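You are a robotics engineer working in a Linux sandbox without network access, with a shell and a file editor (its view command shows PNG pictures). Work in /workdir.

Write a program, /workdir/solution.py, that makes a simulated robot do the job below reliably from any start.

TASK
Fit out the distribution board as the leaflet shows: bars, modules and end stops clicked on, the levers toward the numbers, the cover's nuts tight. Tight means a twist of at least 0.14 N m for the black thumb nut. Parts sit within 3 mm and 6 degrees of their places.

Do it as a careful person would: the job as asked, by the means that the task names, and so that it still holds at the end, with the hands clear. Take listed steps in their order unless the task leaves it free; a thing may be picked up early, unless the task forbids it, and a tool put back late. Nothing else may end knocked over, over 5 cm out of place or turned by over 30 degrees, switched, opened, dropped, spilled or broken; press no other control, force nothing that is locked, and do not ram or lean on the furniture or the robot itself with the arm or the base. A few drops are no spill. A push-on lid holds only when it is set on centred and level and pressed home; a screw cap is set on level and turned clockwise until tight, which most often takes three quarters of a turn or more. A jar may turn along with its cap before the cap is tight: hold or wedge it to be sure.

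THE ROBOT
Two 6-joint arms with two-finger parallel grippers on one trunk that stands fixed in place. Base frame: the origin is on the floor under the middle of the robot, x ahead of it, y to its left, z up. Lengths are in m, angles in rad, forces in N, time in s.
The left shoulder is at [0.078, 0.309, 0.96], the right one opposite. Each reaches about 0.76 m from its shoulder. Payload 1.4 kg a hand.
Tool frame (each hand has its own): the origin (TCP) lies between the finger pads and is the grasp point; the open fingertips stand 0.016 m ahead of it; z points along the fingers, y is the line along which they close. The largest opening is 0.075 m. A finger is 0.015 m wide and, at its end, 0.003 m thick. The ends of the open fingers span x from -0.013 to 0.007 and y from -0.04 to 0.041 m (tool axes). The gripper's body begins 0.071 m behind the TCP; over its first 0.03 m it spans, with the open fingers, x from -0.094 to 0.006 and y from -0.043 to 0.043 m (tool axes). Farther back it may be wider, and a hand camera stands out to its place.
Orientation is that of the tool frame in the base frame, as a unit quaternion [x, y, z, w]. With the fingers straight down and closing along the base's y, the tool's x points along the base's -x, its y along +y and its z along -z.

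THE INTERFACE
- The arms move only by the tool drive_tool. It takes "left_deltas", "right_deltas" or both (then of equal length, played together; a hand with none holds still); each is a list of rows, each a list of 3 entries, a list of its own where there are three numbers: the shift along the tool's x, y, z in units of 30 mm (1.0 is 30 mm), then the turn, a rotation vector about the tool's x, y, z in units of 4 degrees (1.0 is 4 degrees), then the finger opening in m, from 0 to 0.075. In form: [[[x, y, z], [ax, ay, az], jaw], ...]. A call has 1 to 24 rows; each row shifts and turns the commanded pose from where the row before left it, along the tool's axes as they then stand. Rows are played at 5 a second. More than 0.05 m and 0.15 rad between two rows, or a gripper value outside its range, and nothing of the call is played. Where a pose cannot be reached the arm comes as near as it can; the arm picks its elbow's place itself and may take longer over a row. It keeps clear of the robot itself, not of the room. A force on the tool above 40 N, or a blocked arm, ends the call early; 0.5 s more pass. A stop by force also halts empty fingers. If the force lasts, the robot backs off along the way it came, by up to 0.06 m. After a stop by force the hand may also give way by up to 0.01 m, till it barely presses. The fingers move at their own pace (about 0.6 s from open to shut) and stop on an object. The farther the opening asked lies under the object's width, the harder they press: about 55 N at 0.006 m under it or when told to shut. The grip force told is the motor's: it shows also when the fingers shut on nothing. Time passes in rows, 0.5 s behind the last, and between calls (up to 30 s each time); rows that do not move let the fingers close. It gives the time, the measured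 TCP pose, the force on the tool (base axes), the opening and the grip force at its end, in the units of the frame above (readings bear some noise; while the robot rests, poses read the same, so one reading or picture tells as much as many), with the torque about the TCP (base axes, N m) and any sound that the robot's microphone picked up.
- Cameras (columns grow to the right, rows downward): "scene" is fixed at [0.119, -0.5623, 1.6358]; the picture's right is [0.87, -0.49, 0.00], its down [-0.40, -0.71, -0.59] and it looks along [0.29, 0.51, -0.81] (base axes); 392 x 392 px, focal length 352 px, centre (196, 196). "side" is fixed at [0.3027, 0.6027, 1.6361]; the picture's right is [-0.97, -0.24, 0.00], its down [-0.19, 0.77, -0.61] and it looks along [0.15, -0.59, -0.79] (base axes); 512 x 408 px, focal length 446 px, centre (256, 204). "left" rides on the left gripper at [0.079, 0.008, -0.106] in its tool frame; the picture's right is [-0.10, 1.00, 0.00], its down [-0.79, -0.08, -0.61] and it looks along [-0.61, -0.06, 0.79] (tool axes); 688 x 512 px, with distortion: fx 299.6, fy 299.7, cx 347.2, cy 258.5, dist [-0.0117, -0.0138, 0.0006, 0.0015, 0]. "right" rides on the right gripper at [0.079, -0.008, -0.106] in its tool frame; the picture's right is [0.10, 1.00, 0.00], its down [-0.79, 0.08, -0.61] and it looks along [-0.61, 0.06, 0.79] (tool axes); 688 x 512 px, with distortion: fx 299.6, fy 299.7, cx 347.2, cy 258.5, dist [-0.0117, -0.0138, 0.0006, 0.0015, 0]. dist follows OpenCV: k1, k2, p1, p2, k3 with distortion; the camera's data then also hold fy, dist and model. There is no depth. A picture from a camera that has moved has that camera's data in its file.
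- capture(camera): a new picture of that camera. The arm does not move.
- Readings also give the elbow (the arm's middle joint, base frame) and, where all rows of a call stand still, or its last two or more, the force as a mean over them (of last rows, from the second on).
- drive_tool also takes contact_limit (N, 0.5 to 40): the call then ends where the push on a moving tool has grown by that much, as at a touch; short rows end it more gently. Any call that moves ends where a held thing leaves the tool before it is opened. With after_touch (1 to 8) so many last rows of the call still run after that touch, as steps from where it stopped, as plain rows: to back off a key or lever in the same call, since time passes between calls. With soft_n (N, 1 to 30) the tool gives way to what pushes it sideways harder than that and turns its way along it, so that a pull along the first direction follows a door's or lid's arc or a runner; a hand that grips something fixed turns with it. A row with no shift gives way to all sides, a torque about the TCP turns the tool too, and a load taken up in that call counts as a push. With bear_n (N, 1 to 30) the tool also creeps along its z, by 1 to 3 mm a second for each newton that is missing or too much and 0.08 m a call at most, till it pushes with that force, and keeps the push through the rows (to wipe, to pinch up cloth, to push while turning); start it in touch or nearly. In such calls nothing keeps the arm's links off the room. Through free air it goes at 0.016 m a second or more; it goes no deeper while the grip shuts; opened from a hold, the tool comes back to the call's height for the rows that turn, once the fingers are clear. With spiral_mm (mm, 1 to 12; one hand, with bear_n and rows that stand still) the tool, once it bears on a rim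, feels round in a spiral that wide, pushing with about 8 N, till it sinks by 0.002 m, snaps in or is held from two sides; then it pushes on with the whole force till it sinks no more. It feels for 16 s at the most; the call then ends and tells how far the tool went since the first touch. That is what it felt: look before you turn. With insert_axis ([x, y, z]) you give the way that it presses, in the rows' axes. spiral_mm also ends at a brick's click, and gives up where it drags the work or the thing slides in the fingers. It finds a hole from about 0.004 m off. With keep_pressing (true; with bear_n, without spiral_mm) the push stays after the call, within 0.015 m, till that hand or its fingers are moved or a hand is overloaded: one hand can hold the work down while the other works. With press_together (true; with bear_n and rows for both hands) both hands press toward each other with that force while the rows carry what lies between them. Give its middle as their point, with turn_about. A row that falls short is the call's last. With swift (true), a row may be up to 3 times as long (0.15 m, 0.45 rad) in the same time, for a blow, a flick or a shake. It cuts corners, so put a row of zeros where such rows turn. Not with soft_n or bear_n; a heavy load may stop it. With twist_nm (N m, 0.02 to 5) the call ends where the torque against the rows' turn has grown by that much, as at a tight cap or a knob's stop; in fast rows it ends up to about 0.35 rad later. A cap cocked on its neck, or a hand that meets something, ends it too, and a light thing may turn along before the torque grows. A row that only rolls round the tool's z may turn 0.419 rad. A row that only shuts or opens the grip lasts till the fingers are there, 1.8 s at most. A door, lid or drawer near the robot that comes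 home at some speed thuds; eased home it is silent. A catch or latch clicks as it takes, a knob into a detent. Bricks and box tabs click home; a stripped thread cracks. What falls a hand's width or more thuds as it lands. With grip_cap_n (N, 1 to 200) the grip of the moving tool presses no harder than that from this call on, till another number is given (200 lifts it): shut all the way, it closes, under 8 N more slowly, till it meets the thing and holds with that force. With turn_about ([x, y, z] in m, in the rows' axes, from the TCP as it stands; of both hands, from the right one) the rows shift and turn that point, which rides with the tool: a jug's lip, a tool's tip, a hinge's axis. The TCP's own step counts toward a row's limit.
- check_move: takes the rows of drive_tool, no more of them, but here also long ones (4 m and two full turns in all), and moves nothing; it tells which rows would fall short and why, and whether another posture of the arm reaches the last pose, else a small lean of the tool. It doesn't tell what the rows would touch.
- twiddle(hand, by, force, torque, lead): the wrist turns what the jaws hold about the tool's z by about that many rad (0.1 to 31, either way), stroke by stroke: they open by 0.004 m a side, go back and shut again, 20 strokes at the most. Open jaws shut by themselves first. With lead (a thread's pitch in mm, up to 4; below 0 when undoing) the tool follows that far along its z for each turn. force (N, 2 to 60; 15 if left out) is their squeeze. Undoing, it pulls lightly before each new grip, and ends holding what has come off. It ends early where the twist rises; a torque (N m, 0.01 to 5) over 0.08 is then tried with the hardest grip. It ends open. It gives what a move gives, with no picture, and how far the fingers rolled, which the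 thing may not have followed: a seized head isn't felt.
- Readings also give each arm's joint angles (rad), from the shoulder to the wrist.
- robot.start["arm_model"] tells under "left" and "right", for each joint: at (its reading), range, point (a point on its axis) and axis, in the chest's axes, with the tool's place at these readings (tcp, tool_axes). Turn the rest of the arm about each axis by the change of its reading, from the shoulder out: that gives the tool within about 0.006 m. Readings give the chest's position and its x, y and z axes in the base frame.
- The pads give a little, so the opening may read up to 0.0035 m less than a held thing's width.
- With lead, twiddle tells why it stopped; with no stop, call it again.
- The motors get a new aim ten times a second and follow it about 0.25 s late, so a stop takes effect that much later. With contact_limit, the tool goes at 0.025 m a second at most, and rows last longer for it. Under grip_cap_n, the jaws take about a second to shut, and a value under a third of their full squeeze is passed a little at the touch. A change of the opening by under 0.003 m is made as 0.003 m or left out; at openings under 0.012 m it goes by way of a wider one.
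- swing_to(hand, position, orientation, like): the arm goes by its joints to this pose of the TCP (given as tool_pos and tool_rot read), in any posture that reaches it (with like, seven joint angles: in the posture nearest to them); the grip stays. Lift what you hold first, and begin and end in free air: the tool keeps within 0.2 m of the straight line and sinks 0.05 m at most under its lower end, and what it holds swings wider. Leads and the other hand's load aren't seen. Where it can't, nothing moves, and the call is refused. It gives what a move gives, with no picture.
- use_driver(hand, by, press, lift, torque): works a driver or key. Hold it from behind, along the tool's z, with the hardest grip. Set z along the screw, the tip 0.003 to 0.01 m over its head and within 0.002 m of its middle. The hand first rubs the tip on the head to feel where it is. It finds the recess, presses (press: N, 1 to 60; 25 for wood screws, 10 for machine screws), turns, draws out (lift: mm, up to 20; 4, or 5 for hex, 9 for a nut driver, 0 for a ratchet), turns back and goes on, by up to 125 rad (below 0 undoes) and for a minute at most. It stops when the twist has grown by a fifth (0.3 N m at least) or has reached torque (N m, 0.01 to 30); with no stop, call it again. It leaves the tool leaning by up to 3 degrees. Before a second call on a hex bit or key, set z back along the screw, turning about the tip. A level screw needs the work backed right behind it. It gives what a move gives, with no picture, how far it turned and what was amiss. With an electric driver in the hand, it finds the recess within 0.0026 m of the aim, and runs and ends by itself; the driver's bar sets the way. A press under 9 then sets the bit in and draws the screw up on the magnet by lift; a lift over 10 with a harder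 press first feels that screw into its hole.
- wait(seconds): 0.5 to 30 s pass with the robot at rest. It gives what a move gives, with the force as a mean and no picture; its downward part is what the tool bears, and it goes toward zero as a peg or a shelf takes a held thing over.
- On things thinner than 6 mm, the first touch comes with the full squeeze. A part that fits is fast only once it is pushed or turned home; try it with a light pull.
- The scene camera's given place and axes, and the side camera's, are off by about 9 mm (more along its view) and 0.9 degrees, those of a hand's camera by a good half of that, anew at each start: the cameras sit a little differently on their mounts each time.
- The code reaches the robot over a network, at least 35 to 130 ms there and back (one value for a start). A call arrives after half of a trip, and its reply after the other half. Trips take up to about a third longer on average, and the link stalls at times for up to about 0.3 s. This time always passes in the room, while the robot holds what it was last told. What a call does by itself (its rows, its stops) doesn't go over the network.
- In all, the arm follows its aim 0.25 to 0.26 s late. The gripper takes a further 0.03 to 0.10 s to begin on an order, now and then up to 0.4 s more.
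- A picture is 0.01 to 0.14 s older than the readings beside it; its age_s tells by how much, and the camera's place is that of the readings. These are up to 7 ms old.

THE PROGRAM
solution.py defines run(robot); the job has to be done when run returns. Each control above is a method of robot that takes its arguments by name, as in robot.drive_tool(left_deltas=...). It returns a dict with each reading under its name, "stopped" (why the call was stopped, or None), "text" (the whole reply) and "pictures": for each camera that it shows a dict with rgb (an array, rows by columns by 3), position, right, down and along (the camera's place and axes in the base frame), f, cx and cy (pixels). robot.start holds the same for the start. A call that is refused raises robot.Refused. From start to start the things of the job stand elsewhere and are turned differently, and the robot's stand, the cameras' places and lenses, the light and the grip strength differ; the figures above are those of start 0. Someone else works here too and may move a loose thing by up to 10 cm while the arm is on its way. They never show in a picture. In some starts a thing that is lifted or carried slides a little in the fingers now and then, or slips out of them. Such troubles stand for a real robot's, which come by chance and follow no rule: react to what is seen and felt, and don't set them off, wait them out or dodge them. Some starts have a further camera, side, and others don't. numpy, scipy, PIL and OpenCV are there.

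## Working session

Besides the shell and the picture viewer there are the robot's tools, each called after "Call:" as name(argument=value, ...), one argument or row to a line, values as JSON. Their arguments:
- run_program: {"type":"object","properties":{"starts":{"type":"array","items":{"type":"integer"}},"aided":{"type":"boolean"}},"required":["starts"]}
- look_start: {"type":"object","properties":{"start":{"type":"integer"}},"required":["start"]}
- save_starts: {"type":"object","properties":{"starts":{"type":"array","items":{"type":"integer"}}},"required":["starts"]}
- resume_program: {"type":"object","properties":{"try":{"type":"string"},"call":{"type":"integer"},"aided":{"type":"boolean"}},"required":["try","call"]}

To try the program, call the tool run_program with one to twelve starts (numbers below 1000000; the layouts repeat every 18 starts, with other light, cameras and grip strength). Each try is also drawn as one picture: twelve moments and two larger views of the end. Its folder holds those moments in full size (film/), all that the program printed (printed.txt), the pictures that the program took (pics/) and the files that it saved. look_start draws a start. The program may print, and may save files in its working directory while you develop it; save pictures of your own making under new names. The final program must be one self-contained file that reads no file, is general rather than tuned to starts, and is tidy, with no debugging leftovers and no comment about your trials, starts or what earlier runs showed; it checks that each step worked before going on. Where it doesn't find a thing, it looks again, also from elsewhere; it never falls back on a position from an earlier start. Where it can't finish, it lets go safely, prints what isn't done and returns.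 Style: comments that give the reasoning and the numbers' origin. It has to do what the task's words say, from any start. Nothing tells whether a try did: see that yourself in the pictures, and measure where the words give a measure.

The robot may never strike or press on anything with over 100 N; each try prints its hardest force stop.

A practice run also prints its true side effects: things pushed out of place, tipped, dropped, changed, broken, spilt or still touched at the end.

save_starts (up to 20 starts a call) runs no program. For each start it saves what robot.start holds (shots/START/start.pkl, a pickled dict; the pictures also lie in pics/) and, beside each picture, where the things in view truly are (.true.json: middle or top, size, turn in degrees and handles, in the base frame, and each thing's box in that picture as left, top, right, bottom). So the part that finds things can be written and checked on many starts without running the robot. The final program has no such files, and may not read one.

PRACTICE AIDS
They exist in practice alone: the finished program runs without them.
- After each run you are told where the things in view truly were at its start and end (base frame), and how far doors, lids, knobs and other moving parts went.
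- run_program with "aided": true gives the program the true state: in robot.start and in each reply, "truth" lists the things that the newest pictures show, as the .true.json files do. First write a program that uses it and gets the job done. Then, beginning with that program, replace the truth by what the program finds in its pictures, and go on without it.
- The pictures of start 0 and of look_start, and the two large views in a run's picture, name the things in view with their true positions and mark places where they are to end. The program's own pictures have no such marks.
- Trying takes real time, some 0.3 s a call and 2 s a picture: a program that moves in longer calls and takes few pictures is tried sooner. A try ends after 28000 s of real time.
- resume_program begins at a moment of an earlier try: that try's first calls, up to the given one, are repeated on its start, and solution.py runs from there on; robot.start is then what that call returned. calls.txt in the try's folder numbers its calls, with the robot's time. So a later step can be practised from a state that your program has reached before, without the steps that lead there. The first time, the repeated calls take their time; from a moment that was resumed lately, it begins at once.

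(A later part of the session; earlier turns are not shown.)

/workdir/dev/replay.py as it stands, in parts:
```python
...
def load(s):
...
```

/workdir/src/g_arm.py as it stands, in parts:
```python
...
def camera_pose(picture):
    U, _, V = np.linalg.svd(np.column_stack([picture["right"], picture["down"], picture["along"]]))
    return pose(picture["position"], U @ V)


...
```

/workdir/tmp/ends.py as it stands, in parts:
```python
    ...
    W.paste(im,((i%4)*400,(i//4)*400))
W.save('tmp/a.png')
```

Call:
run_program(
  starts=[144,145,146,147,148,149,150,151,152,153,154,155],
)

```text
start 144: the program ran to its end; ended at 1781 s after 1062 calls; force stops 0; side effects: none; picture: runs/055_start144/film.png
truly, at the start (base frame, m): black cable entry middle [0.532, 0.367, 0.751], turned 145.0 degrees; black cable entry middle [0.541, -0.219, 0.751], turned 108.0 degrees; copper busbar middle [0.313, 0.073, 0.743], turned 101.0 degrees; board cover middle [0.676, -0.035, 0.771], turned -90.0 degrees; wide red main switch middle [0.365, 0.316, 0.758], turned -139.0 degrees; wide black leakage breaker middle [0.715, -0.26, 0.758], turned -85.0 degrees; yellow band breaker middle [0.575, 0.161, 0.778], turned -102.0 degrees; blue band breaker middle [0.343, 0.208, 0.778], turned -68.0 degrees; blue band breaker middle [0.594, -0.281, 0.778], turned -103.0 degrees; red band breaker middle [0.461, -0.242, 0.778], turned -87.0 degrees; green band breaker middle [0.472, 0.216, 0.778], turned -72.0 degrees; red band breaker middle [0.443, 0.141, 0.778], turned -90.0 degrees; green band breaker middle [0.424, -0.332, 0.778], turned -103.0 degrees; plain blank module middle [0.581, -0.366, 0.749], turned 35.0 degrees; grey end stop middle [0.691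, 0.212, 0.745], turned -42.0 degrees; black thumb nut middle [0.381, 0.091, 0.747], turned 96.0 degrees
truly, at the end (base frame, m): black cable entry middle [0.407, 0.02, 0.755], turned 90.0 degrees; black cable entry middle [0.407, -0.1, 0.755], turned -90.0 degrees; copper busbar middle [0.449, -0.069, 0.796], turned 90.0 degrees; board cover middle [0.486, -0.041, 0.797], turned -90.0 degrees; wide red main switch middle [0.485, 0.05, 0.785], turned -90.0 degrees; wide black leakage breaker middle [0.485, 0.014, 0.785], turned -90.0 degrees; yellow band breaker middle [0.485, -0.013, 0.785], turned -90.0 degrees; blue band breaker middle [0.485, -0.031, 0.785], turned -90.0 degrees; blue band breaker middle [0.485, -0.049, 0.785], turned -90.0 degrees; red band breaker middle [0.485, -0.067, 0.785], turned -90.0 degrees; green band breaker middle [0.485, -0.121, 0.785], turned -90.0 degrees; red band breaker middle [0.485, -0.103, 0.785], turned -90.0 degrees; green band breaker middle [0.485, -0.085, 0.785], turned -90.0 degrees; plain blank module middle [0.485, -0.139, 0.782], turned -90.0 degrees; grey end stop middle [0.485, 0.073, 0.767], turned 91.0 degrees; black thumb nut middle [0.485, 0.093, 0.817], turned 72.0 degrees
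green bar: the green bar has slipped from the right hand
main switch: no free way for the right arm
thumb nut: the thumb nut is not where it was
The board is fitted out and closed.

start 145: the program ran to its end; ended at 1915 s after 1079 calls; force stops 0; side effects: none; picture: runs/055_start145/film.png
truly, at the start (base frame, m): black cable entry middle [0.709, 0.123, 0.751], turned 103.0 degrees; black cable entry middle [0.395, -0.213, 0.751], turned -79.0 degrees; copper busbar middle [0.382, -0.064, 0.743], turned -85.0 degrees; board cover middle [0.671, -0.08, 0.771], turned -86.0 degrees; wide red main switch middle [0.766, 0.205, 0.758], turned 4.0 degrees; wide black leakage breaker middle [0.35, -0.415, 0.758], turned 59.0 degrees; yellow band breaker middle [0.552, 0.113, 0.778], turned -97.0 degrees; blue band breaker middle [0.443, 0.15, 0.778], turned -79.0 degrees; blue band breaker middle [0.542, -0.379, 0.778], turned -70.0 degrees; red band breaker middle [0.466, -0.286, 0.778], turned -64.0 degrees; green band breaker middle [0.543, 0.203, 0.778], turned -100.0 degrees; red band breaker middle [0.431, 0.101, 0.778], turned -98.0 degrees; green band breaker middle [0.362, -0.319, 0.778], turned -106.0 degrees; plain blank module middle [0.605, -0.282, 0.749], turned 4.0 degrees; grey end stop middle [0.498, 0.302, 0.745], turned 114.0 degrees; black thumb nut middle [0.394, 0.238, 0.747], turned 45.0 degrees
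truly, at the end (base frame, m): black cable entry middle [0.407, -0.03, 0.755], turned 90.0 degrees; black cable entry middle [0.407, -0.151, 0.755], turned 90.0 degrees; copper busbar middle [0.448, -0.118, 0.796], turned -90.0 degrees; board cover middle [0.486, -0.09, 0.797], turned -90.0 degrees; wide red main switch middle [0.485, 0.0, 0.785], turned -90.0 degrees; wide black leakage breaker middle [0.485, -0.036, 0.785], turned -90.0 degrees; yellow band breaker middle [0.485, -0.063, 0.785], turned -90.0 degrees; blue band breaker middle [0.485, -0.081, 0.785], turned -90.0 degrees; blue band breaker middle [0.485, -0.099, 0.785], turned -90.0 degrees; red band breaker middle [0.485, -0.117, 0.785], turned -90.0 degrees; green band breaker middle [0.485, -0.171, 0.785], turned -90.0 degrees; red band breaker middle [0.485, -0.153, 0.785], turned -90.0 degrees; green band breaker middle [0.485, -0.135, 0.785], turned -90.0 degrees; plain blank module middle [0.485, -0.189, 0.782], turned -90.0 degrees; grey end stop middle [0.485, 0.023, 0.767], turned 90.0 degrees; black thumb nut middle [0.485, 0.043, 0.817], turned 4.0 degrees
cable entry: the cable entry is not where it was
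cable entry: the cable entry is not where it was
The board is fitted out and closed.

start 146: the program ran to its end; ended at 1600 s after 941 calls; force stops 0; side effects: none; picture: runs/055_start146/film.png
truly, at the start (base frame, m): black cable entry middle [0.374, 0.367, 0.751], turned 3.0 degrees; black cable entry middle [0.346, -0.332, 0.751], turned -145.0 degrees; copper busbar middle [0.528, -0.023, 0.748], turned -90.0 degrees; board cover middle [0.668, -0.044, 0.771], turned -91.0 degrees; wide red main switch middle [0.466, 0.326, 0.758], turned 146.0 degrees; wide black leakage breaker middle [0.687, -0.342, 0.758], turned -114.0 degrees; yellow band breaker middle [0.544, 0.169, 0.778], turned -88.0 degrees; blue band breaker middle [0.435, 0.218, 0.778], turned -85.0 degrees; blue band breaker middle [0.556, -0.306, 0.778], turned -73.0 degrees; red band breaker middle [0.394, -0.23, 0.778], turned -90.0 degrees; green band breaker middle [0.544, 0.225, 0.778], turned -63.0 degrees; red band breaker middle [0.375, 0.14, 0.778], turned -92.0 degrees; green band breaker middle [0.374, -0.278, 0.778], turned -92.0 degrees; plain blank module middle [0.552, -0.25, 0.775], turned -80.0 degrees; grey end stop middle [0.741, 0.245, 0.745], turned -106.0 degrees; black thumb nut middle [0.67, 0.238, 0.747], turned 4.0 degrees
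truly, at the end (base frame, m): black cable entry middle [0.407, 0.019, 0.755], turned -90.0 degrees; black cable entry middle [0.407, -0.1, 0.755], turned -90.0 degrees; copper busbar middle [0.448, -0.066, 0.796], turned 90.0 degrees; board cover middle [0.486, -0.04, 0.797], turned -90.0 degrees; wide red main switch middle [0.485, 0.05, 0.785], turned -90.0 degrees; wide black leakage breaker middle [0.485, 0.014, 0.785], turned -90.0 degrees; yellow band breaker middle [0.485, -0.013, 0.785], turned -90.0 degrees; blue band breaker middle [0.485, -0.031, 0.785], turned -90.0 degrees; blue band breaker middle [0.485, -0.049, 0.785], turned -91.0 degrees; red band breaker middle [0.485, -0.067, 0.785], turned -91.0 degrees; green band breaker middle [0.485, -0.121, 0.785], turned -90.0 degrees; red band breaker middle [0.485, -0.103, 0.785], turned -90.0 degrees; green band breaker middle [0.485, -0.085, 0.785], turned -90.0 degrees; plain blank module middle [0.485, -0.139, 0.782], turned 90.0 degrees; grey end stop middle [0.485, -0.153, 0.767], turned 90.0 degrees; black thumb nut middle [0.485, 0.093, 0.817], turned -33.0 degrees
The board is fitted out and closed.

start 147: the program ran to its end; ended at 701 s after 401 calls; force stops 1, the hardest at 40 N; side effects: board earth on the floor; picture: runs/055_start147/film.png
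truly, at the start (base frame, m): black cable entry middle [0.421, 0.22, 0.751], turned 25.0 degrees; black cable entry middle [0.501, -0.472, 0.751], turned 170.0 degrees; copper busbar middle [0.439, -0.119, 0.743], turned -85.0 degrees; board cover middle [0.722, -0.133, 0.771], turned -86.0 degrees; wide red main switch middle [0.749, 0.105, 0.758], turned 38.0 degrees; wide black leakage breaker middle [0.644, -0.482, 0.758], turned -76.0 degrees; yellow band breaker middle [0.626, 0.073, 0.778], turned -90.0 degrees; blue band breaker middle [0.436, 0.1, 0.778], turned -92.0 degrees; blue band breaker middle [0.623, -0.368, 0.778], turned -81.0 degrees; red band breaker middle [0.488, -0.323, 0.778], turned -99.0 degrees; green band breaker middle [0.615, 0.154, 0.778], turned -66.0 degrees; red band breaker middle [0.496, 0.05, 0.778], turned -84.0 degrees; green band breaker middle [0.456, -0.384, 0.778], turned -83.0 degrees; plain blank module middle [0.78, -0.388, 0.749], turned -127.0 degrees; grey end stop middle [0.631, 0.25, 0.745], turned 103.0 degrees; black thumb nut middle [0.556, 0.226, 0.747], turned -139.0 degrees
truly, at the end (base frame, m): black cable entry middle [0.421, 0.22, 0.751], turned 25.0 degrees; black cable entry middle [0.501, -0.472, 0.751], turned 170.0 degrees; copper busbar middle [0.439, -0.119, 0.743], turned -85.0 degrees; board cover middle [0.722, -0.133, 0.771], turned -86.0 degrees; wide red main switch middle [0.749, 0.105, 0.758], turned 38.0 degrees; wide black leakage breaker middle [0.644, -0.482, 0.758], turned -76.0 degrees; yellow band breaker middle [0.626, 0.073, 0.778], turned -90.0 degrees; blue band breaker middle [0.436, 0.1, 0.778], turned -92.0 degrees; blue band breaker middle [0.623, -0.368, 0.778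], turned -81.0 degrees; red band breaker middle [0.488, -0.323, 0.778], turned -99.0 degrees; green band breaker middle [0.615, 0.154, 0.778], turned -66.0 degrees; red band breaker middle [0.496, 0.05, 0.778], turned -84.0 degrees; green band breaker middle [0.456, -0.384, 0.778], turned -83.0 degrees; plain blank module middle [0.78, -0.388, 0.749], turned -127.0 degrees; grey end stop middle [0.631, 0.25, 0.745], turned 103.0 degrees; black thumb nut middle [0.556, 0.226, 0.747], turned -139.0 degrees
blue bar: the blue bar does not go in
blue bar: something is in the way of the blue bar
green bar: the green bar has slipped from the right hand
Not done: green bar, cable entry, cable entry, main switch, leakage breaker, yellow breaker, blue breaker, blue breaker, red breaker, green breaker, red breaker, green breaker, blank module, end stop, end stop, busbar, cover, thumb nut, thumb nut.

start 148: the program ran to its end; ended at 1675 s after 1004 calls; force stops 0; side effects: none; picture: runs/055_start148/film.png
truly, at the start (base frame, m): black cable entry middle [0.463, 0.163, 0.751], turned -124.0 degrees; black cable entry middle [0.518, -0.41, 0.751], turned 37.0 degrees; copper busbar middle [0.328, -0.201, 0.743], turned -145.0 degrees; board cover middle [0.678, -0.09, 0.771], turned -90.0 degrees; wide red main switch middle [0.668, 0.165, 0.758], turned 149.0 degrees; wide black leakage breaker middle [0.613, -0.428, 0.758], turned 107.0 degrees; yellow band breaker middle [0.547, 0.089, 0.778], turned -103.0 degrees; blue band breaker middle [0.376, 0.194, 0.778], turned -72.0 degrees; blue band breaker middle [0.576, -0.332, 0.778], turned -75.0 degrees; red band breaker middle [0.379, -0.286, 0.778], turned -93.0 degrees; green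 band breaker middle [0.537, 0.176, 0.778], turned -74.0 degrees; red band breaker middle [0.431, 0.104, 0.778], turned -100.0 degrees; green band breaker middle [0.449, -0.336, 0.778], turned -77.0 degrees; plain blank module middle [0.483, -0.27, 0.775], turned -97.0 degrees; grey end stop middle [0.568, 0.288, 0.745], turned 70.0 degrees; black thumb nut middle [0.323, 0.039, 0.747], turned 170.0 degrees
truly, at the end (base frame, m): black cable entry middle [0.407, -0.03, 0.755], turned -90.0 degrees; black cable entry middle [0.407, -0.15, 0.755], turned 90.0 degrees; copper busbar middle [0.448, -0.116, 0.796], turned 90.0 degrees; board cover middle [0.486, -0.09, 0.797], turned -90.0 degrees; wide red main switch middle [0.485, 0.0, 0.785], turned -90.0 degrees; wide black leakage breaker middle [0.485, -0.036, 0.785], turned -90.0 degrees; yellow band breaker middle [0.485, -0.063, 0.785], turned -90.0 degrees; blue band breaker middle [0.485, -0.081, 0.785], turned -90.0 degrees; blue band breaker middle [0.485, -0.099, 0.785], turned -90.0 degrees; red band breaker middle [0.485, -0.117, 0.785], turned -90.0 degrees; green band breaker middle [0.485, -0.171, 0.785], turned -90.0 degrees; red band breaker middle [0.485, -0.153, 0.785], turned -90.0 degrees; green band breaker middle [0.485, -0.135, 0.785], turned -90.0 degrees; plain blank module middle [0.485, -0.189, 0.782], turned -90.0 degrees; grey end stop middle [0.485, 0.023, 0.767], turned -90.0 degrees; black thumb nut middle [0.485, 0.043, 0.817], turned 137.0 degrees
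red breaker: the red breaker has slipped from the right hand
thumb nut: the fingers do not get round the nut
The board is fitted out and closed.

start 149: the program ran to its end; ended at 2041 s after 1222 calls; force stops 0; side effects: none; picture: runs/055_start149/film.png
truly, at the start (base frame, m): black cable entry middle [0.488, 0.306, 0.751], turned -152.0 degrees; black cable entry middle [0.667, -0.323, 0.751], turned 83.0 degrees; copper busbar middle [0.303, -0.063, 0.743], turned 97.0 degrees; board cover middle [0.682, -0.049, 0.771], turned -88.0 degrees; wide red main switch middle [0.735, 0.225, 0.758], turned -168.0 degrees; wide black leakage breaker middle [0.499, -0.363, 0.758], turned 15.0 degrees; yellow band breaker middle [0.55, 0.136, 0.778], turned -100.0 degrees; blue band breaker middle [0.433, 0.234, 0.778], turned -85.0 degrees; blue band breaker middle [0.616, -0.281, 0.778], turned -88.0 degrees; red band breaker middle [0.432, -0.224, 0.778], turned -109.0 degrees; green band breaker middle [0.539, 0.207, 0.778], turned -72.0 degrees; red band breaker middle [0.425, 0.183, 0.778], turned -95.0 degrees; green band breaker middle [0.455, -0.288, 0.778], turned -89.0 degrees; plain blank module middle [0.54, -0.236, 0.775], turned -93.0 degrees; grey end stop middle [0.65, 0.167, 0.745], turned -81.0 degrees; black thumb nut middle [0.307, 0.049, 0.747], turned 23.0 degrees
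truly, at the end (base frame, m): black cable entry middle [0.407, 0.02, 0.755], turned 90.0 degrees; black cable entry middle [0.407, -0.1, 0.755], turned 90.0 degrees; copper busbar middle [0.448, -0.068, 0.796], turned -90.0 degrees; board cover middle [0.486, -0.04, 0.797], turned -90.0 degrees; wide red main switch middle [0.485, 0.05, 0.785], turned -90.0 degrees; wide black leakage breaker middle [0.485, 0.014, 0.785], turned -90.0 degrees; yellow band breaker middle [0.485, -0.013, 0.785], turned -90.0 degrees; blue band breaker middle [0.485, -0.031, 0.785], turned -89.0 degrees; blue band breaker middle [0.485, -0.049, 0.785], turned -89.0 degrees; red band breaker middle [0.485, -0.067, 0.785], turned -90.0 degrees; green band breaker middle [0.485, -0.121, 0.785], turned -90.0 degrees; red band breaker middle [0.485, -0.103, 0.785], turned -90.0 degrees; green band breaker middle [0.485, -0.085, 0.785], turned -90.0 degrees; plain blank module middle [0.485, -0.139, 0.782], turned -90.0 degrees; grey end stop middle [0.485, 0.073, 0.767], turned -90.0 degrees; black thumb nut middle [0.485, 0.093, 0.817], turned -10.0 degrees
blue bar: the right hand does not see the blue bar
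blue bar: the right hand does not see the blue bar
blue bar: the right hand does not see the blue bar
cable entry: the cable entry is not where it was
blue breaker: the blue breaker has slipped from the left hand
cover: something is in the way of the cover
thumb nut: the thumb nut does not go in
thumb nut: the fingers do not get round the nut
The board is fitted out and closed.

start 150: the program ran to its end; ended at 1734 s after 997 calls; force stops 0; side effects: none; picture: runs/055_start150/film.png
truly, at the start (base frame, m): black cable entry middle [0.45, 0.359, 0.751], turned -178.0 degrees; black cable entry middle [0.599, -0.262, 0.751], turned 146.0 degrees; copper busbar middle [0.435, 0.017, 0.748], turned -75.0 degrees; board cover middle [0.676, 0.019, 0.771], turned 83.0 degrees; wide red main switch middle [0.669, 0.294, 0.758], turned -98.0 degrees; wide black leakage breaker middle [0.701, -0.226, 0.758], turned 17.0 degrees; yellow band breaker middle [0.583, 0.211, 0.778], turned -83.0 degrees; blue band breaker middle [0.398, 0.244, 0.778], turned -90.0 degrees; blue band breaker middle [0.591, -0.175, 0.778], turned -97.0 degrees; red band breaker middle [0.45, -0.184, 0.778], turned -83.0 degrees; green band breaker middle [0.516, 0.254, 0.778], turned -88.0 degrees; red band breaker middle [0.427, 0.205, 0.778], turned -83.0 degrees; green band breaker middle [0.423, -0.235, 0.778], turned -97.0 degrees; plain blank module middle [0.319, -0.117, 0.749], turned -159.0 degrees; grey end stop middle [0.449, 0.455, 0.745], turned -9.0 degrees; black thumb nut middle [0.339, 0.35, 0.747], turned 158.0 degrees
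truly, at the end (base frame, m): black cable entry middle [0.407, 0.07, 0.755], turned 90.0 degrees; black cable entry middle [0.407, -0.05, 0.755], turned -90.0 degrees; copper busbar middle [0.449, -0.017, 0.796], turned 90.0 degrees; board cover middle [0.486, 0.01, 0.797], turned 90.0 degrees; wide red main switch middle [0.485, 0.1, 0.785], turned -90.0 degrees; wide black leakage breaker middle [0.485, 0.064, 0.785], turned -90.0 degrees; yellow band breaker middle [0.485, 0.037, 0.785], turned -90.0 degrees; blue band breaker middle [0.485, 0.019, 0.785], turned -90.0 degrees; blue band breaker middle [0.485, 0.001, 0.785], turned -90.0 degrees; red band breaker middle [0.485, -0.017, 0.785], turned -90.0 degrees; green band breaker middle [0.485, -0.071, 0.785], turned -90.0 degrees; red band breaker middle [0.485, -0.053, 0.785], turned -90.0 degrees; green band breaker middle [0.485, -0.035, 0.785], turned -90.0 degrees; plain blank module middle [0.485, -0.089, 0.782], turned -90.0 degrees; grey end stop middle [0.485, 0.123, 0.767], turned -90.0 degrees; black thumb nut middle [0.485, 0.143, 0.817], turned 130.0 degrees
thumb nut: the thumb nut is not where it was
thumb nut: the thumb nut is not where it was
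The board is fitted out and closed.

start 151: the program ran to its end; ended at 1642 s after 945 calls; force stops 0; side effects: none; picture: runs/055_start151/film.png
truly, at the start (base frame, m): black cable entry middle [0.53, 0.2, 0.751], turned 167.0 degrees; black cable entry middle [0.359, -0.371, 0.751], turned 172.0 degrees; copper busbar middle [0.35, -0.04, 0.755], turned -90.0 degrees; board cover middle [0.678, -0.04, 0.771], turned -90.0 degrees; wide red main switch middle [0.698, 0.206, 0.758], turned 36.0 degrees; wide black leakage breaker middle [0.499, -0.393, 0.758], turned -100.0 degrees; yellow band breaker middle [0.534, 0.149, 0.778], turned -107.0 degrees; blue band breaker middle [0.428, 0.248, 0.778], turned -58.0 degrees; blue band breaker middle [0.558, -0.313, 0.778], turned -81.0 degrees; red band breaker middle [0.409, -0.245, 0.778], turned -89.0 degrees; green band breaker middle [0.57, 0.244, 0.778], turned -97.0 degrees; red band breaker middle [0.416, 0.175, 0.778], turned -95.0 degrees; green band breaker middle [0.353, -0.298, 0.778], turned -103.0 degrees; plain blank module middle [0.547, -0.264, 0.749], turned 0.0 degrees; grey end stop middle [0.514, 0.326, 0.745], turned -78.0 degrees; black thumb nut middle [0.349, 0.23, 0.747], turned 37.0 degrees
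truly, at the end (base frame, m): black cable entry middle [0.407, 0.02, 0.755], turned 90.0 degrees; black cable entry middle [0.407, -0.101, 0.755], turned -90.0 degrees; copper busbar middle [0.449, -0.068, 0.796], turned -90.0 degrees; board cover middle [0.486, -0.04, 0.797], turned -90.0 degrees; wide red main switch middle [0.485, 0.05, 0.785], turned -90.0 degrees; wide black leakage breaker middle [0.485, 0.014, 0.785], turned -90.0 degrees; yellow band breaker middle [0.485, -0.013, 0.785], turned -90.0 degrees; blue band breaker middle [0.485, -0.031, 0.785], turned -89.0 degrees; blue band breaker middle [0.485, -0.049, 0.785], turned -89.0 degrees; red band breaker middle [0.485, -0.067, 0.785], turned -90.0 degrees; green band breaker middle [0.485, -0.121, 0.785], turned -90.0 degrees; red band breaker middle [0.485, -0.103, 0.785], turned -90.0 degrees; green band breaker middle [0.485, -0.085, 0.785], turned -90.0 degrees; plain blank module middle [0.485, -0.139, 0.782], turned -90.0 degrees; grey end stop middle [0.485, 0.073, 0.767], turned 89.0 degrees; black thumb nut middle [0.485, 0.093, 0.817], turned 9.0 degrees
The board is fitted out and closed.

start 152: the program ran to its end; ended at 1874 s after 1115 calls; force stops 0; side effects: none; picture: runs/055_start152/film.png
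truly, at the start (base frame, m): black cable entry middle [0.441, 0.386, 0.751], turned -167.0 degrees; black cable entry middle [0.72, -0.318, 0.751], turned -52.0 degrees; copper busbar middle [0.444, -0.032, 0.748], turned 90.0 degrees; board cover middle [0.689, 0.05, 0.771], turned 91.0 degrees; wide red main switch middle [0.631, 0.365, 0.758], turned 56.0 degrees; wide black leakage breaker middle [0.719, -0.206, 0.758], turned 60.0 degrees; yellow band breaker middle [0.536, 0.158, 0.778], turned -78.0 degrees; blue band breaker middle [0.394, 0.251, 0.778], turned -114.0 degrees; blue band breaker middle [0.59, -0.296, 0.778], turned -89.0 degrees; red band breaker middle [0.426, -0.248, 0.778], turned -84.0 degrees; green band breaker middle [0.515, 0.207, 0.778], turned -89.0 degrees; red band breaker middle [0.393, 0.174, 0.778], turned -65.0 degrees; green band breaker middle [0.479, -0.336, 0.778], turned -72.0 degrees; plain blank module middle [0.605, -0.223, 0.749], turned 152.0 degrees; grey end stop middle [0.491, 0.278, 0.745], turned 16.0 degrees; black thumb nut middle [0.75, 0.234, 0.747], turned 170.0 degrees
truly, at the end (base frame, m): black cable entry middle [0.407, 0.02, 0.755], turned 90.0 degrees; black cable entry middle [0.407, -0.101, 0.755], turned 90.0 degrees; copper busbar middle [0.448, -0.068, 0.796], turned 90.0 degrees; board cover middle [0.486, -0.04, 0.797], turned 90.0 degrees; wide red main switch middle [0.485, 0.05, 0.785], turned -90.0 degrees; wide black leakage breaker middle [0.485, 0.014, 0.785], turned -90.0 degrees; yellow band breaker middle [0.485, -0.013, 0.785], turned -90.0 degrees; blue band breaker middle [0.485, -0.031, 0.785], turned -90.0 degrees; blue band breaker middle [0.485, -0.049, 0.785],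 turned -90.0 degrees; red band breaker middle [0.485, -0.067, 0.785], turned -90.0 degrees; green band breaker middle [0.485, -0.121, 0.785], turned -90.0 degrees; red band breaker middle [0.485, -0.103, 0.785], turned -90.0 degrees; green band breaker middle [0.485, -0.085, 0.785], turned -90.0 degrees; plain blank module middle [0.485, -0.139, 0.782], turned 90.0 degrees; black thumb nut middle [0.485, 0.093, 0.817], turned 148.0 degrees; grey end stop middle [0.485, -0.153, 0.767], turned 89.0 degrees
blank module: the right arm cannot reach there
thumb nut: the fingers do not get round the thumb nut
The board is fitted out and closed.

start 153: the program ran to its end; ended at 1749 s after 1042 calls; force stops 0; side effects: none; picture: runs/055_start153/film.png
truly, at the start (base frame, m): black cable entry middle [0.324, 0.104, 0.751], turned -179.0 degrees; black cable entry middle [0.337, -0.346, 0.751], turned 68.0 degrees; copper busbar middle [0.52, -0.102, 0.75], turned -90.0 degrees; board cover middle [0.679, -0.026, 0.771], turned -96.0 degrees; wide red main switch middle [0.398, 0.391, 0.758], turned 157.0 degrees; wide black leakage breaker middle [0.541, -0.375, 0.758], turned -133.0 degrees; yellow band breaker middle [0.531, 0.167, 0.778], turned -98.0 degrees; blue band breaker middle [0.39, 0.226, 0.778], turned -111.0 degrees; blue band breaker middle [0.545, -0.29, 0.778], turned -89.0 degrees; red band breaker middle [0.345, -0.221, 0.778], turned -68.0 degrees; green band breaker middle [0.513, 0.239, 0.778], turned -74.0 degrees; red band breaker middle [0.36, 0.151, 0.778], turned -82.0 degrees; green band breaker middle [0.432, -0.28, 0.778], turned -89.0 degrees; plain blank module middle [0.648, -0.237, 0.749], turned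 152.0 degrees; grey end stop middle [0.691, 0.183, 0.745], turned -100.0 degrees; black thumb nut middle [0.596, 0.32, 0.747], turned 115.0 degrees
truly, at the end (base frame, m): black cable entry middle [0.407, 0.02, 0.755], turned 90.0 degrees; black cable entry middle [0.407, -0.101, 0.755], turned -90.0 degrees; copper busbar middle [0.448, -0.068, 0.796], turned -90.0 degrees; board cover middle [0.486, -0.04, 0.797], turned -90.0 degrees; wide red main switch middle [0.485, 0.05, 0.785], turned -90.0 degrees; wide black leakage breaker middle [0.485, 0.014, 0.785], turned -90.0 degrees; yellow band breaker middle [0.485, -0.013, 0.785], turned -90.0 degrees; blue band breaker middle [0.485, -0.031, 0.785], turned -90.0 degrees; blue band breaker middle [0.485, -0.049, 0.785], turned -90.0 degrees; red band breaker middle [0.485, -0.067, 0.785], turned -90.0 degrees; green band breaker middle [0.485, -0.121, 0.785], turned -90.0 degrees; red band breaker middle [0.485, -0.103, 0.785], turned -90.0 degrees; green band breaker middle [0.485, -0.085, 0.785], turned -90.0 degrees; plain blank module middle [0.485, -0.139, 0.782], turned -90.0 degrees; grey end stop middle [0.485, 0.073, 0.767], turned 89.0 degrees; black thumb nut middle [0.485, 0.093, 0.817], turned 81.0 degrees
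main switch: the main switch is not where it was
cover: something is in the way of the cover
The board is fitted out and closed.

start 154: the program ran to its end; ended at 1628 s after 984 calls; force stops 0; side effects: none; picture: runs/055_start154/film.png
truly, at the start (base frame, m): black cable entry middle [0.539, 0.339, 0.751], turned -157.0 degrees; black cable entry middle [0.39, -0.407, 0.751], turned 16.0 degrees; copper busbar middle [0.385, 0.003, 0.75], turned 74.0 degrees; board cover middle [0.675, -0.031, 0.771], turned -92.0 degrees; wide red main switch middle [0.412, 0.317, 0.758], turned -144.0 degrees; wide black leakage breaker middle [0.668, -0.305, 0.758], turned 89.0 degrees; yellow band breaker middle [0.577, 0.149, 0.778], turned -88.0 degrees; blue band breaker middle [0.439, 0.221, 0.778], turned -78.0 degrees; blue band breaker middle [0.533, -0.293, 0.778], turned -90.0 degrees; red band breaker middle [0.377, -0.224, 0.778], turned -102.0 degrees; green band breaker middle [0.587, 0.235, 0.778], turned -65.0 degrees; red band breaker middle [0.42, 0.144, 0.778], turned -91.0 degrees; green band breaker middle [0.365, -0.321, 0.778], turned -118.0 degrees; plain blank module middle [0.582, -0.382, 0.775], turned -101.0 degrees; grey end stop middle [0.708, 0.269, 0.745], turned -76.0 degrees; black thumb nut middle [0.298, 0.146, 0.747], turned -84.0 degrees
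truly, at the end (base frame, m): black cable entry middle [0.407, 0.019, 0.755], turned 90.0 degrees; black cable entry middle [0.407, -0.101, 0.755], turned 90.0 degrees; copper busbar middle [0.448, -0.067, 0.796], turned 90.0 degrees; board cover middle [0.485, -0.041, 0.797], turned -90.0 degrees; wide red main switch middle [0.485, 0.05, 0.785], turned -90.0 degrees; wide black leakage breaker middle [0.485, 0.014, 0.785], turned -90.0 degrees; yellow band breaker middle [0.485, -0.013, 0.785], turned -90.0 degrees; blue band breaker middle [0.485, -0.031, 0.785], turned -90.0 degrees; blue band breaker middle [0.485, -0.049, 0.785], turned -90.0 degrees; red band breaker middle [0.485, -0.067, 0.785], turned -90.0 degrees; green band breaker middle [0.485, -0.121, 0.785], turned -90.0 degrees; red band breaker middle [0.485, -0.103, 0.785], turned -90.0 degrees; green band breaker middle [0.485, -0.085, 0.785], turned -90.0 degrees; plain blank module middle [0.485, -0.139, 0.782], turned 90.0 degrees; grey end stop middle [0.485, 0.073, 0.767], turned 90.0 degrees; black thumb nut middle [0.485, 0.093, 0.817], turned -112.0 degrees
The board is fitted out and closed.

start 155: the program ran to its end; ended at 1643 s after 979 calls; force stops 0; side effects: none; picture: runs/055_start155/film.png
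truly, at the start (base frame, m): black cable entry middle [0.698, 0.19, 0.751], turned 124.0 degrees; black cable entry middle [0.478, -0.363, 0.751], turned 86.0 degrees; copper busbar middle [0.35, -0.04, 0.755], turned -90.0 degrees; board cover middle [0.67, -0.038, 0.771], turned -89.0 degrees; wide red main switch middle [0.326, 0.3, 0.758], turned -175.0 degrees; wide black leakage breaker middle [0.61, -0.351, 0.758], turned 119.0 degrees; yellow band breaker middle [0.536, 0.161, 0.778], turned -108.0 degrees; blue band breaker middle [0.405, 0.203, 0.778], turned -80.0 degrees; blue band breaker middle [0.573, -0.289, 0.778], turned -91.0 degrees; red band breaker middle [0.425, -0.238, 0.778], turned -83.0 degrees; green band breaker middle [0.527, 0.243, 0.778], turned -94.0 degrees; red band breaker middle [0.416, 0.151, 0.778], turned -100.0 degrees; green band breaker middle [0.444, -0.291, 0.778], turned -95.0 degrees; plain blank module middle [0.334, -0.331, 0.749], turned -134.0 degrees; grey end stop middle [0.423, 0.363, 0.745], turned 1.0 degrees; black thumb nut middle [0.493, 0.342, 0.747], turned -53.0 degrees
truly, at the end (base frame, m): black cable entry middle [0.407, 0.02, 0.755], turned 90.0 degrees; black cable entry middle [0.407, -0.1, 0.755], turned -90.0 degrees; copper busbar middle [0.448, -0.068, 0.796], turned -90.0 degrees; board cover middle [0.486, -0.04, 0.797], turned -90.0 degrees; wide red main switch middle [0.485, 0.05, 0.785], turned -90.0 degrees; wide black leakage breaker middle [0.485, 0.014, 0.785], turned -90.0 degrees; yellow band breaker middle [0.485, -0.013, 0.785], turned -90.0 degrees; blue band breaker middle [0.485, -0.031, 0.785], turned -90.0 degrees; blue band breaker middle [0.485, -0.049, 0.785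], turned -90.0 degrees; red band breaker middle [0.485, -0.067, 0.785], turned -90.0 degrees; green band breaker middle [0.485, -0.121, 0.785], turned -90.0 degrees; red band breaker middle [0.485, -0.103, 0.785], turned -90.0 degrees; green band breaker middle [0.485, -0.085, 0.785], turned -90.0 degrees; plain blank module middle [0.485, -0.139, 0.782], turned -90.0 degrees; grey end stop middle [0.485, 0.073, 0.767], turned 90.0 degrees; black thumb nut middle [0.485, 0.093, 0.817], turned -88.0 degrees
cable entry: the fingers do not get round the cable entry
thumb nut: the fingers do not get round the nut
thumb nut: the nut is not down on the cover
The board is fitted out and closed.
```

View /workdir/runs/055_start147/film.png

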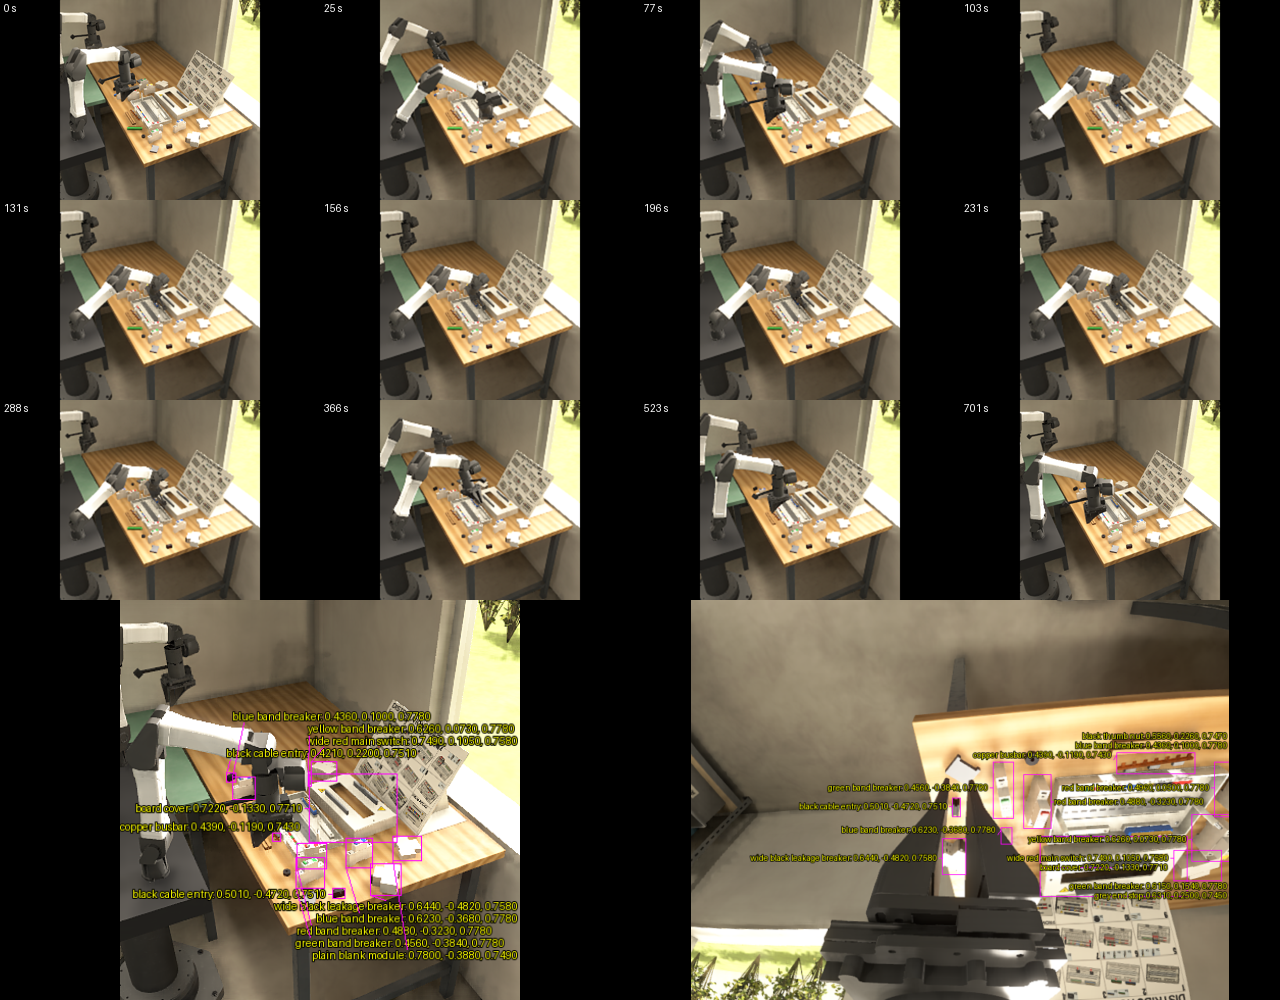

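```bash
cd /workdir; ls runs/055_start147 runs/055_start147/pics | head -150 | tr '\n' ' '; echo; awk '{printf "%s %s %s | ", $1,$2,$4} NR%8==0{print ""}' runs/055_start147/calls.txt | head -60
```

```text
runs/055_start147: calls.txt film film.png pics printed.txt solution.py  runs/055_start147/pics: 000_left.json 000_left.png 000_right.json 000_right.png 000_scene.json 000_scene.png 000_side.json 000_side.png 003_left.json 003_left.png 004_right.json 004_right.png 006_left.json 006_left.png 007_right.json 007_right.png 010_left.json 010_left.png 011_right.json 011_right.png 013_left.json 013_left.png 014_right.json 014_right.png 017_left.json 017_left.png 018_right.json 018_right.png 020_left.json 020_left.png 021_right.json 021_right.png 024_left.json 024_left.png 025_right.json 025_right.png 027_left.json 027_left.png 028_right.json 028_right.png 031_left.json 031_left.png 032_right.json 032_right.png 036_left.json 036_left.png 041_left.json 041_left.png 046_left.json 046_left.png 049_left.json 049_left.png 051_right.json 051_right.png 054_right.json 054_right.png 063_right.json 063_right.png 066_right.json 066_right.png 069_right.json 069_right.png 081_right.json 081_right.png 093_right.json 093_right.png 111_right.json 111_right.png 123_right.json 123_right.png 139_right.json 139_right.png 155_right.json 155_right.png 161_right.json 161_right.png 177_right.json 177_right.png 187_right.json 187_right.png 204_right.json 204_right.png 217_right.json 217_right.png 234_right.json 234_right.png 242_right.json 242_right.png 248_right.json 248_right.png 257_right.json 257_right.png 275_right.json 275_right.png 290_right.json 290_right.png 292_right.json 292_right.png 297_right.json 297_right.png 302_left.json 302_left.png 303_right.json 303_right.png 306_left.json 306_left.png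 307_right.json 307_right.png 309_left.json 309_left.png 310_right.json 310_right.png 312_left.json 312_left.png 313_right.json 313_right.png 315_left.json 315_left.png 316_right.json 316_right.png 318_left.json 318_left.png 319_right.json 319_right.png 323_left.json 323_left.png 324_right.json 324_right.png 326_left.json 326_left.png 327_right.json 327_right.png 329_left.json 329_left.png 330_right.json 330_right.png 332_left.json 332_left.png 333_right.json 333_right.png 335_left.json 
1 1.6 drive_tool | 2 2.8 drive_tool | 3 2.9 capture | 4 3.1 capture | 5 4.5 drive_tool | 6 4.6 capture | 7 4.7 capture | 8 6.2 drive_tool | 
9 6.3 capture | 10 6.4 capture | 11 7.7 drive_tool | 12 7.8 capture | 13 8.0 capture | 14 11.8 drive_tool | 15 11.9 capture | 16 12.1 capture | 
17 13.7 drive_tool | 18 13.8 capture | 19 13.9 capture | 20 19.0 drive_tool | 21 19.1 capture | 22 19.2 capture | 23 22.7 drive_tool | 24 22.8 capture | 
25 22.9 capture | 26 24.8 drive_tool | 27 24.9 capture | 28 25.0 capture | 29 29.0 drive_tool | 30 62.5 drive_tool | 31 62.6 capture | 32 63.6 drive_tool | 
33 64.5 drive_tool | 34 65.3 drive_tool | 35 66.7 drive_tool | 36 66.8 capture | 37 67.9 drive_tool | 38 68.9 drive_tool | 39 70.1 drive_tool | 40 70.2 capture | 
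41 76.5 drive_tool | 42 76.7 capture | 43 80.0 drive_tool | 44 80.2 capture | 45 82.1 drive_tool | 46 82.2 capture | 47 83.8 drive_tool | 48 84.7 drive_tool | 
49 85.5 drive_tool | 50 86.5 drive_tool | 51 87.5 drive_tool | 52 89.2 drive_tool | 53 92.0 drive_tool | 54 92.1 capture | 55 97.7 drive_tool | 56 97.8 capture | 
57 99.0 drive_tool | 58 100.2 drive_tool | 59 100.3 capture | 60 101.8 drive_tool | 61 102.6 drive_tool | 62 103.4 drive_tool | 63 104.3 drive_tool | 64 105.1 drive_tool | 
65 105.9 drive_tool | 66 107.1 drive_tool | 67 110.2 drive_tool | 68 111.0 drive_tool | 69 111.1 capture | 70 112.2 drive_tool | 71 113.0 drive_tool | 72 113.8 drive_tool | 
73 115.1 drive_tool | 74 115.9 drive_tool | 75 116.7 drive_tool | 76 117.5 drive_tool | 77 118.7 drive_tool | 78 121.9 drive_tool | 79 122.7 drive_tool | 80 122.8 capture | 
81 123.9 drive_tool | 82 124.7 drive_tool | 83 125.5 drive_tool | 84 126.3 drive_tool | 85 127.7 drive_tool | 86 130.7 drive_tool | 87 131.5 drive_tool | 88 132.3 drive_tool | 
89 133.2 drive_tool | 90 134.0 drive_tool | 91 134.8 drive_tool | 92 136.0 drive_tool | 93 139.3 drive_tool | 94 140.3 drive_tool | 95 140.4 capture | 96 141.5 drive_tool | 
97 142.3 drive_tool | 98 143.5 drive_tool | 99 146.6 drive_tool | 100 147.4 drive_tool | 101 148.2 drive_tool | 102 149.1 drive_tool | 103 150.4 drive_tool | 104 153.4 drive_tool | 
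105 154.5 drive_tool | 106 154.6 capture | 107 155.7 drive_tool | 108 156.5 drive_tool | 109 157.3 drive_tool | 110 158.6 drive_tool | 111 161.6 drive_tool | 112 162.6 drive_tool | 
113 163.4 drive_tool | 114 164.4 drive_tool | 115 165.2 drive_tool | 116 166.0 drive_tool | 117 167.2 drive_tool | 118 170.3 drive_tool | 119 171.3 drive_tool | 120 171.4 capture | 
121 172.7 drive_tool | 122 173.9 drive_tool | 123 176.9 drive_tool | 124 177.8 drive_tool | 125 178.6 drive_tool | 126 179.4 drive_tool | 127 180.4 drive_tool | 128 181.3 drive_tool | 
129 182.5 drive_tool | 130 185.5 drive_tool | 131 186.4 drive_tool | 132 187.6 drive_tool | 133 191.3 drive_tool | 134 191.4 capture | 135 192.9 drive_tool | 136 193.7 drive_tool | 
137 194.7 drive_tool | 138 196.1 drive_tool | 139 196.2 capture | 140 197.7 drive_tool | 141 198.5 drive_tool | 142 199.4 drive_tool | 143 200.2 drive_tool | 144 201.4 drive_tool | 
145 204.4 drive_tool | 146 205.3 drive_tool | 147 206.1 drive_tool | 148 206.9 drive_tool | 149 207.7 drive_tool | 150 208.6 drive_tool | 151 209.8 drive_tool | 152 212.8 drive_tool | 
153 213.6 drive_tool | 154 213.7 capture | 155 214.8 drive_tool | 156 216.0 drive_tool | 157 219.1 drive_tool | 158 220.1 drive_tool | 159 220.9 drive_tool | 160 222.1 drive_tool | 
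161 225.2 drive_tool | 162 226.4 drive_tool | 163 226.5 capture | 164 227.5 drive_tool | 165 228.4 drive_tool | 166 229.2 drive_tool | 167 230.0 drive_tool | 168 231.2 drive_tool | 
169 234.4 drive_tool | 170 235.2 drive_tool | 171 236.0 drive_tool | 172 236.8 drive_tool | 173 237.7 drive_tool | 174 238.5 drive_tool | 175 239.7 drive_tool | 176 242.8 drive_tool | 
177 243.7 drive_tool | 178 243.8 capture | 179 244.8 drive_tool | 180 245.7 drive_tool | 181 246.5 drive_tool | 182 247.9 drive_tool | 183 249.6 drive_tool | 184 250.6 drive_tool | 
185 251.6 drive_tool | 186 252.4 drive_tool | 187 253.3 drive_tool | 188 254.1 drive_tool | 189 255.4 drive_tool | 190 256.2 drive_tool | 191 256.4 capture | 192 257.6 drive_tool | 
193 258.5 drive_tool | 194 259.3 drive_tool | 195 260.1 drive_tool | 196 261.3 drive_tool | 197 264.4 drive_tool | 198 265.4 drive_tool | 199 266.4 drive_tool | 200 267.3 drive_tool | 
201 268.2 drive_tool | 202 269.1 drive_tool | 203 270.3 drive_tool | 204 273.5 drive_tool | 205 274.6 drive_tool | 206 274.7 capture | 207 276.1 drive_tool | 208 277.2 drive_tool | 
209 278.2 drive_tool | 210 279.2 drive_tool | 211 280.4 drive_tool | 212 284.2 swing_to | 213 285.3 drive_tool | 214 285.4 capture | 215 286.6 drive_tool | 216 287.4 drive_tool | 
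217 288.2 drive_tool | 218 289.6 drive_tool | 219 289.7 capture | 220 290.9 drive_tool | 221 292.1 drive_tool | 222 295.1 drive_tool | 223 296.1 drive_tool | 224 297.0 drive_tool | 
225 298.2 drive_tool | 226 301.2 drive_tool | 227 302.2 drive_tool | 228 302.3 capture | 229 303.4 drive_tool | 230 304.4 drive_tool | 231 305.2 drive_tool | 232 306.1 drive_tool | 
233 307.4 drive_tool | 234 310.4 drive_tool | 235 311.4 drive_tool | 236 312.3 drive_tool | 237 313.1 drive_tool | 238 313.9 drive_tool | 239 314.8 drive_tool | 240 316.0 drive_tool | 
241 319.0 drive_tool | 242 320.1 drive_tool | 243 321.9 drive_tool | 244 322.0 capture | 245 323.5 drive_tool | 246 324.5 drive_tool | 247 325.3 drive_tool | 248 326.1 drive_tool | 
249 327.6 drive_tool | 250 328.4 drive_tool | 251 329.2 drive_tool | 252 330.0 drive_tool | 253 330.9 drive_tool | 254 331.9 drive_tool | 255 334.9 drive_tool | 256 336.4 drive_tool | 
257 344.9 drive_tool | 258 345.0 capture | 259 347.1 drive_tool | 260 347.2 capture | 261 348.3 drive_tool | 262 349.1 drive_tool | 263 350.1 drive_tool | 264 351.3 drive_tool | 
265 351.4 capture | 266 357.2 drive_tool | 267 358.0 swing_to | 268 360.5 drive_tool | 269 362.3 drive_tool | 270 362.4 capture | 271 362.6 capture | 272 366.4 drive_tool | 
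273 366.5 capture | 274 366.6 capture | 275 368.2 drive_tool | 276 368.4 capture | 277 368.5 capture | 278 373.5 drive_tool | 279 373.6 capture | 280 373.8 capture | 
281 377.2 drive_tool | 282 377.3 capture | 283 377.4 capture | 284 379.3 drive_tool | 285 379.4 capture | 286 379.5 capture | 287 383.6 drive_tool | 288 415.4 drive_tool | 
289 415.5 capture | 290 415.6 capture | 291 419.5 drive_tool | 292 419.6 capture | 293 419.7 capture | 294 421.3 drive_tool | 295 421.4 capture | 296 421.6 capture | 
297 426.4 drive_tool | 298 426.5 capture | 299 426.7 capture | 300 430.5 drive_tool | 301 430.6 capture | 302 430.7 capture | 303 432.8 drive_tool | 304 432.9 capture | 
305 433.0 capture | 306 437.2 drive_tool | 307 469.1 drive_tool | 308 469.2 capture | 309 469.3 capture | 310 473.4 drive_tool | 311 473.5 capture | 312 473.6 capture | 
313 475.0 drive_tool | 314 475.2 capture | 315 475.3 capture | 316 479.7 drive_tool | 317 479.8 capture | 318 480.0 capture | 319 483.6 drive_tool | 320 483.7 capture | 
321 483.8 capture | 322 486.1 drive_tool | 323 486.2 capture | 324 486.3 capture | 325 491.0 drive_tool | 326 522.6 drive_tool | 327 522.7 capture | 328 522.8 capture | 
329 526.5 drive_tool | 330 526.6 capture | 331 526.7 capture | 332 528.5 drive_tool | 333 528.6 capture | 334 528.8 capture | 335 533.6 drive_tool | 336 533.7 capture | 
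337 533.9 capture | 338 537.9 drive_tool | 339 538.0 capture | 340 538.1 capture | 341 539.8 drive_tool | 342 539.9 capture | 343 540.0 capture | 344 544.0 drive_tool | 
345 573.6 drive_tool | 346 573.7 capture | 347 573.8 capture | 348 578.2 drive_tool | 349 578.3 capture | 350 578.4 capture | 351 580.2 drive_tool | 352 580.4 capture | 
353 580.5 capture | 354 585.7 drive_tool | 355 585.9 capture | 356 586.0 capture | 357 589.2 drive_tool | 358 589.3 capture | 359 589.5 capture | 360 591.7 drive_tool | 
361 591.8 capture | 362 591.9 capture | 363 596.6 drive_tool | 364 627.2 drive_tool | 365 627.3 capture | 366 627.4 capture | 367 631.2 drive_tool | 368 631.4 capture | 
369 631.5 capture | 370 633.3 drive_tool | 371 633.4 capture | 372 633.6 capture | 373 638.6 drive_tool | 374 638.7 capture | 375 638.9 capture | 376 642.1 drive_tool | 
377 642.2 capture | 378 642.3 capture | 379 644.1 drive_tool | 380 644.3 capture | 381 644.4 capture | 382 648.8 drive_tool | 383 680.7 drive_tool | 384 680.8 capture | 
385 680.9 capture | 386 684.4 drive_tool | 387 684.5 capture | 388 684.6 capture | 389 686.2 drive_tool | 390 686.3 capture | 391 686.5 capture | 392 691.5 drive_tool | 
393 691.6 capture | 394 691.7 capture | 395 695.2 drive_tool | 396 695.3 capture | 397 695.4 capture | 398 697.0 drive_tool | 399 697.2 capture | 400 697.3 capture | 
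401 701.3 drive_tool | 
```

```bash
cd /workdir && cat > tmp/pics.py <<'E'
import sys,glob,json,cv2,numpy as np
d=glob.glob('runs/'+sys.argv[1]+'*')[0]
ims=[]
for n in sys.argv[2:]:
    f=sorted(glob.glob(d+'/pics/%03d_*.png'%int(n)))[0]
    im=cv2.imread(f)[::-1,::-1].copy(); j=json.load(open(f.replace('.png','.json')))
    cv2.putText(im,f.split('/')[-1],(4,18),0,0.6,(0,255,255),2); print(f.split('/')[-1],np.round(j['position'],3),np.round(j['along'],2)); ims.append(im)
n=min(len(ims),3 if len(ims)>4 else 2)
while len(ims)%n: ims.append(ims[0]*0)
W=np.vstack([np.hstack(ims[i:i+n]) for i in range(0,len(ims),n)])
s=min(1,1600/W.shape[1]); cv2.imwrite('tmp/a.png',cv2.resize(W,None,fx=s,fy=s,interpolation=cv2.INTER_AREA))
E
python tmp/pics.py 055_start147 063 069 275 290 292 297
```

```text
063_right.png [ 0.257 -0.058  0.979] [ 0.9   0.34 -0.27]
069_right.png [ 0.596 -0.216  0.811] [-0.02  0.98 -0.2 ]
275_right.png [ 0.593 -0.215  0.849] [-0.02  0.97 -0.24]
290_right.png [ 0.258 -0.187  0.862] [ 0.77 -0.32 -0.56]
292_right.png [ 0.258 -0.187  0.831] [ 0.76 -0.32 -0.56]
297_right.png [ 0.255 -0.188  0.848] [ 0.76 -0.33 -0.56]
```

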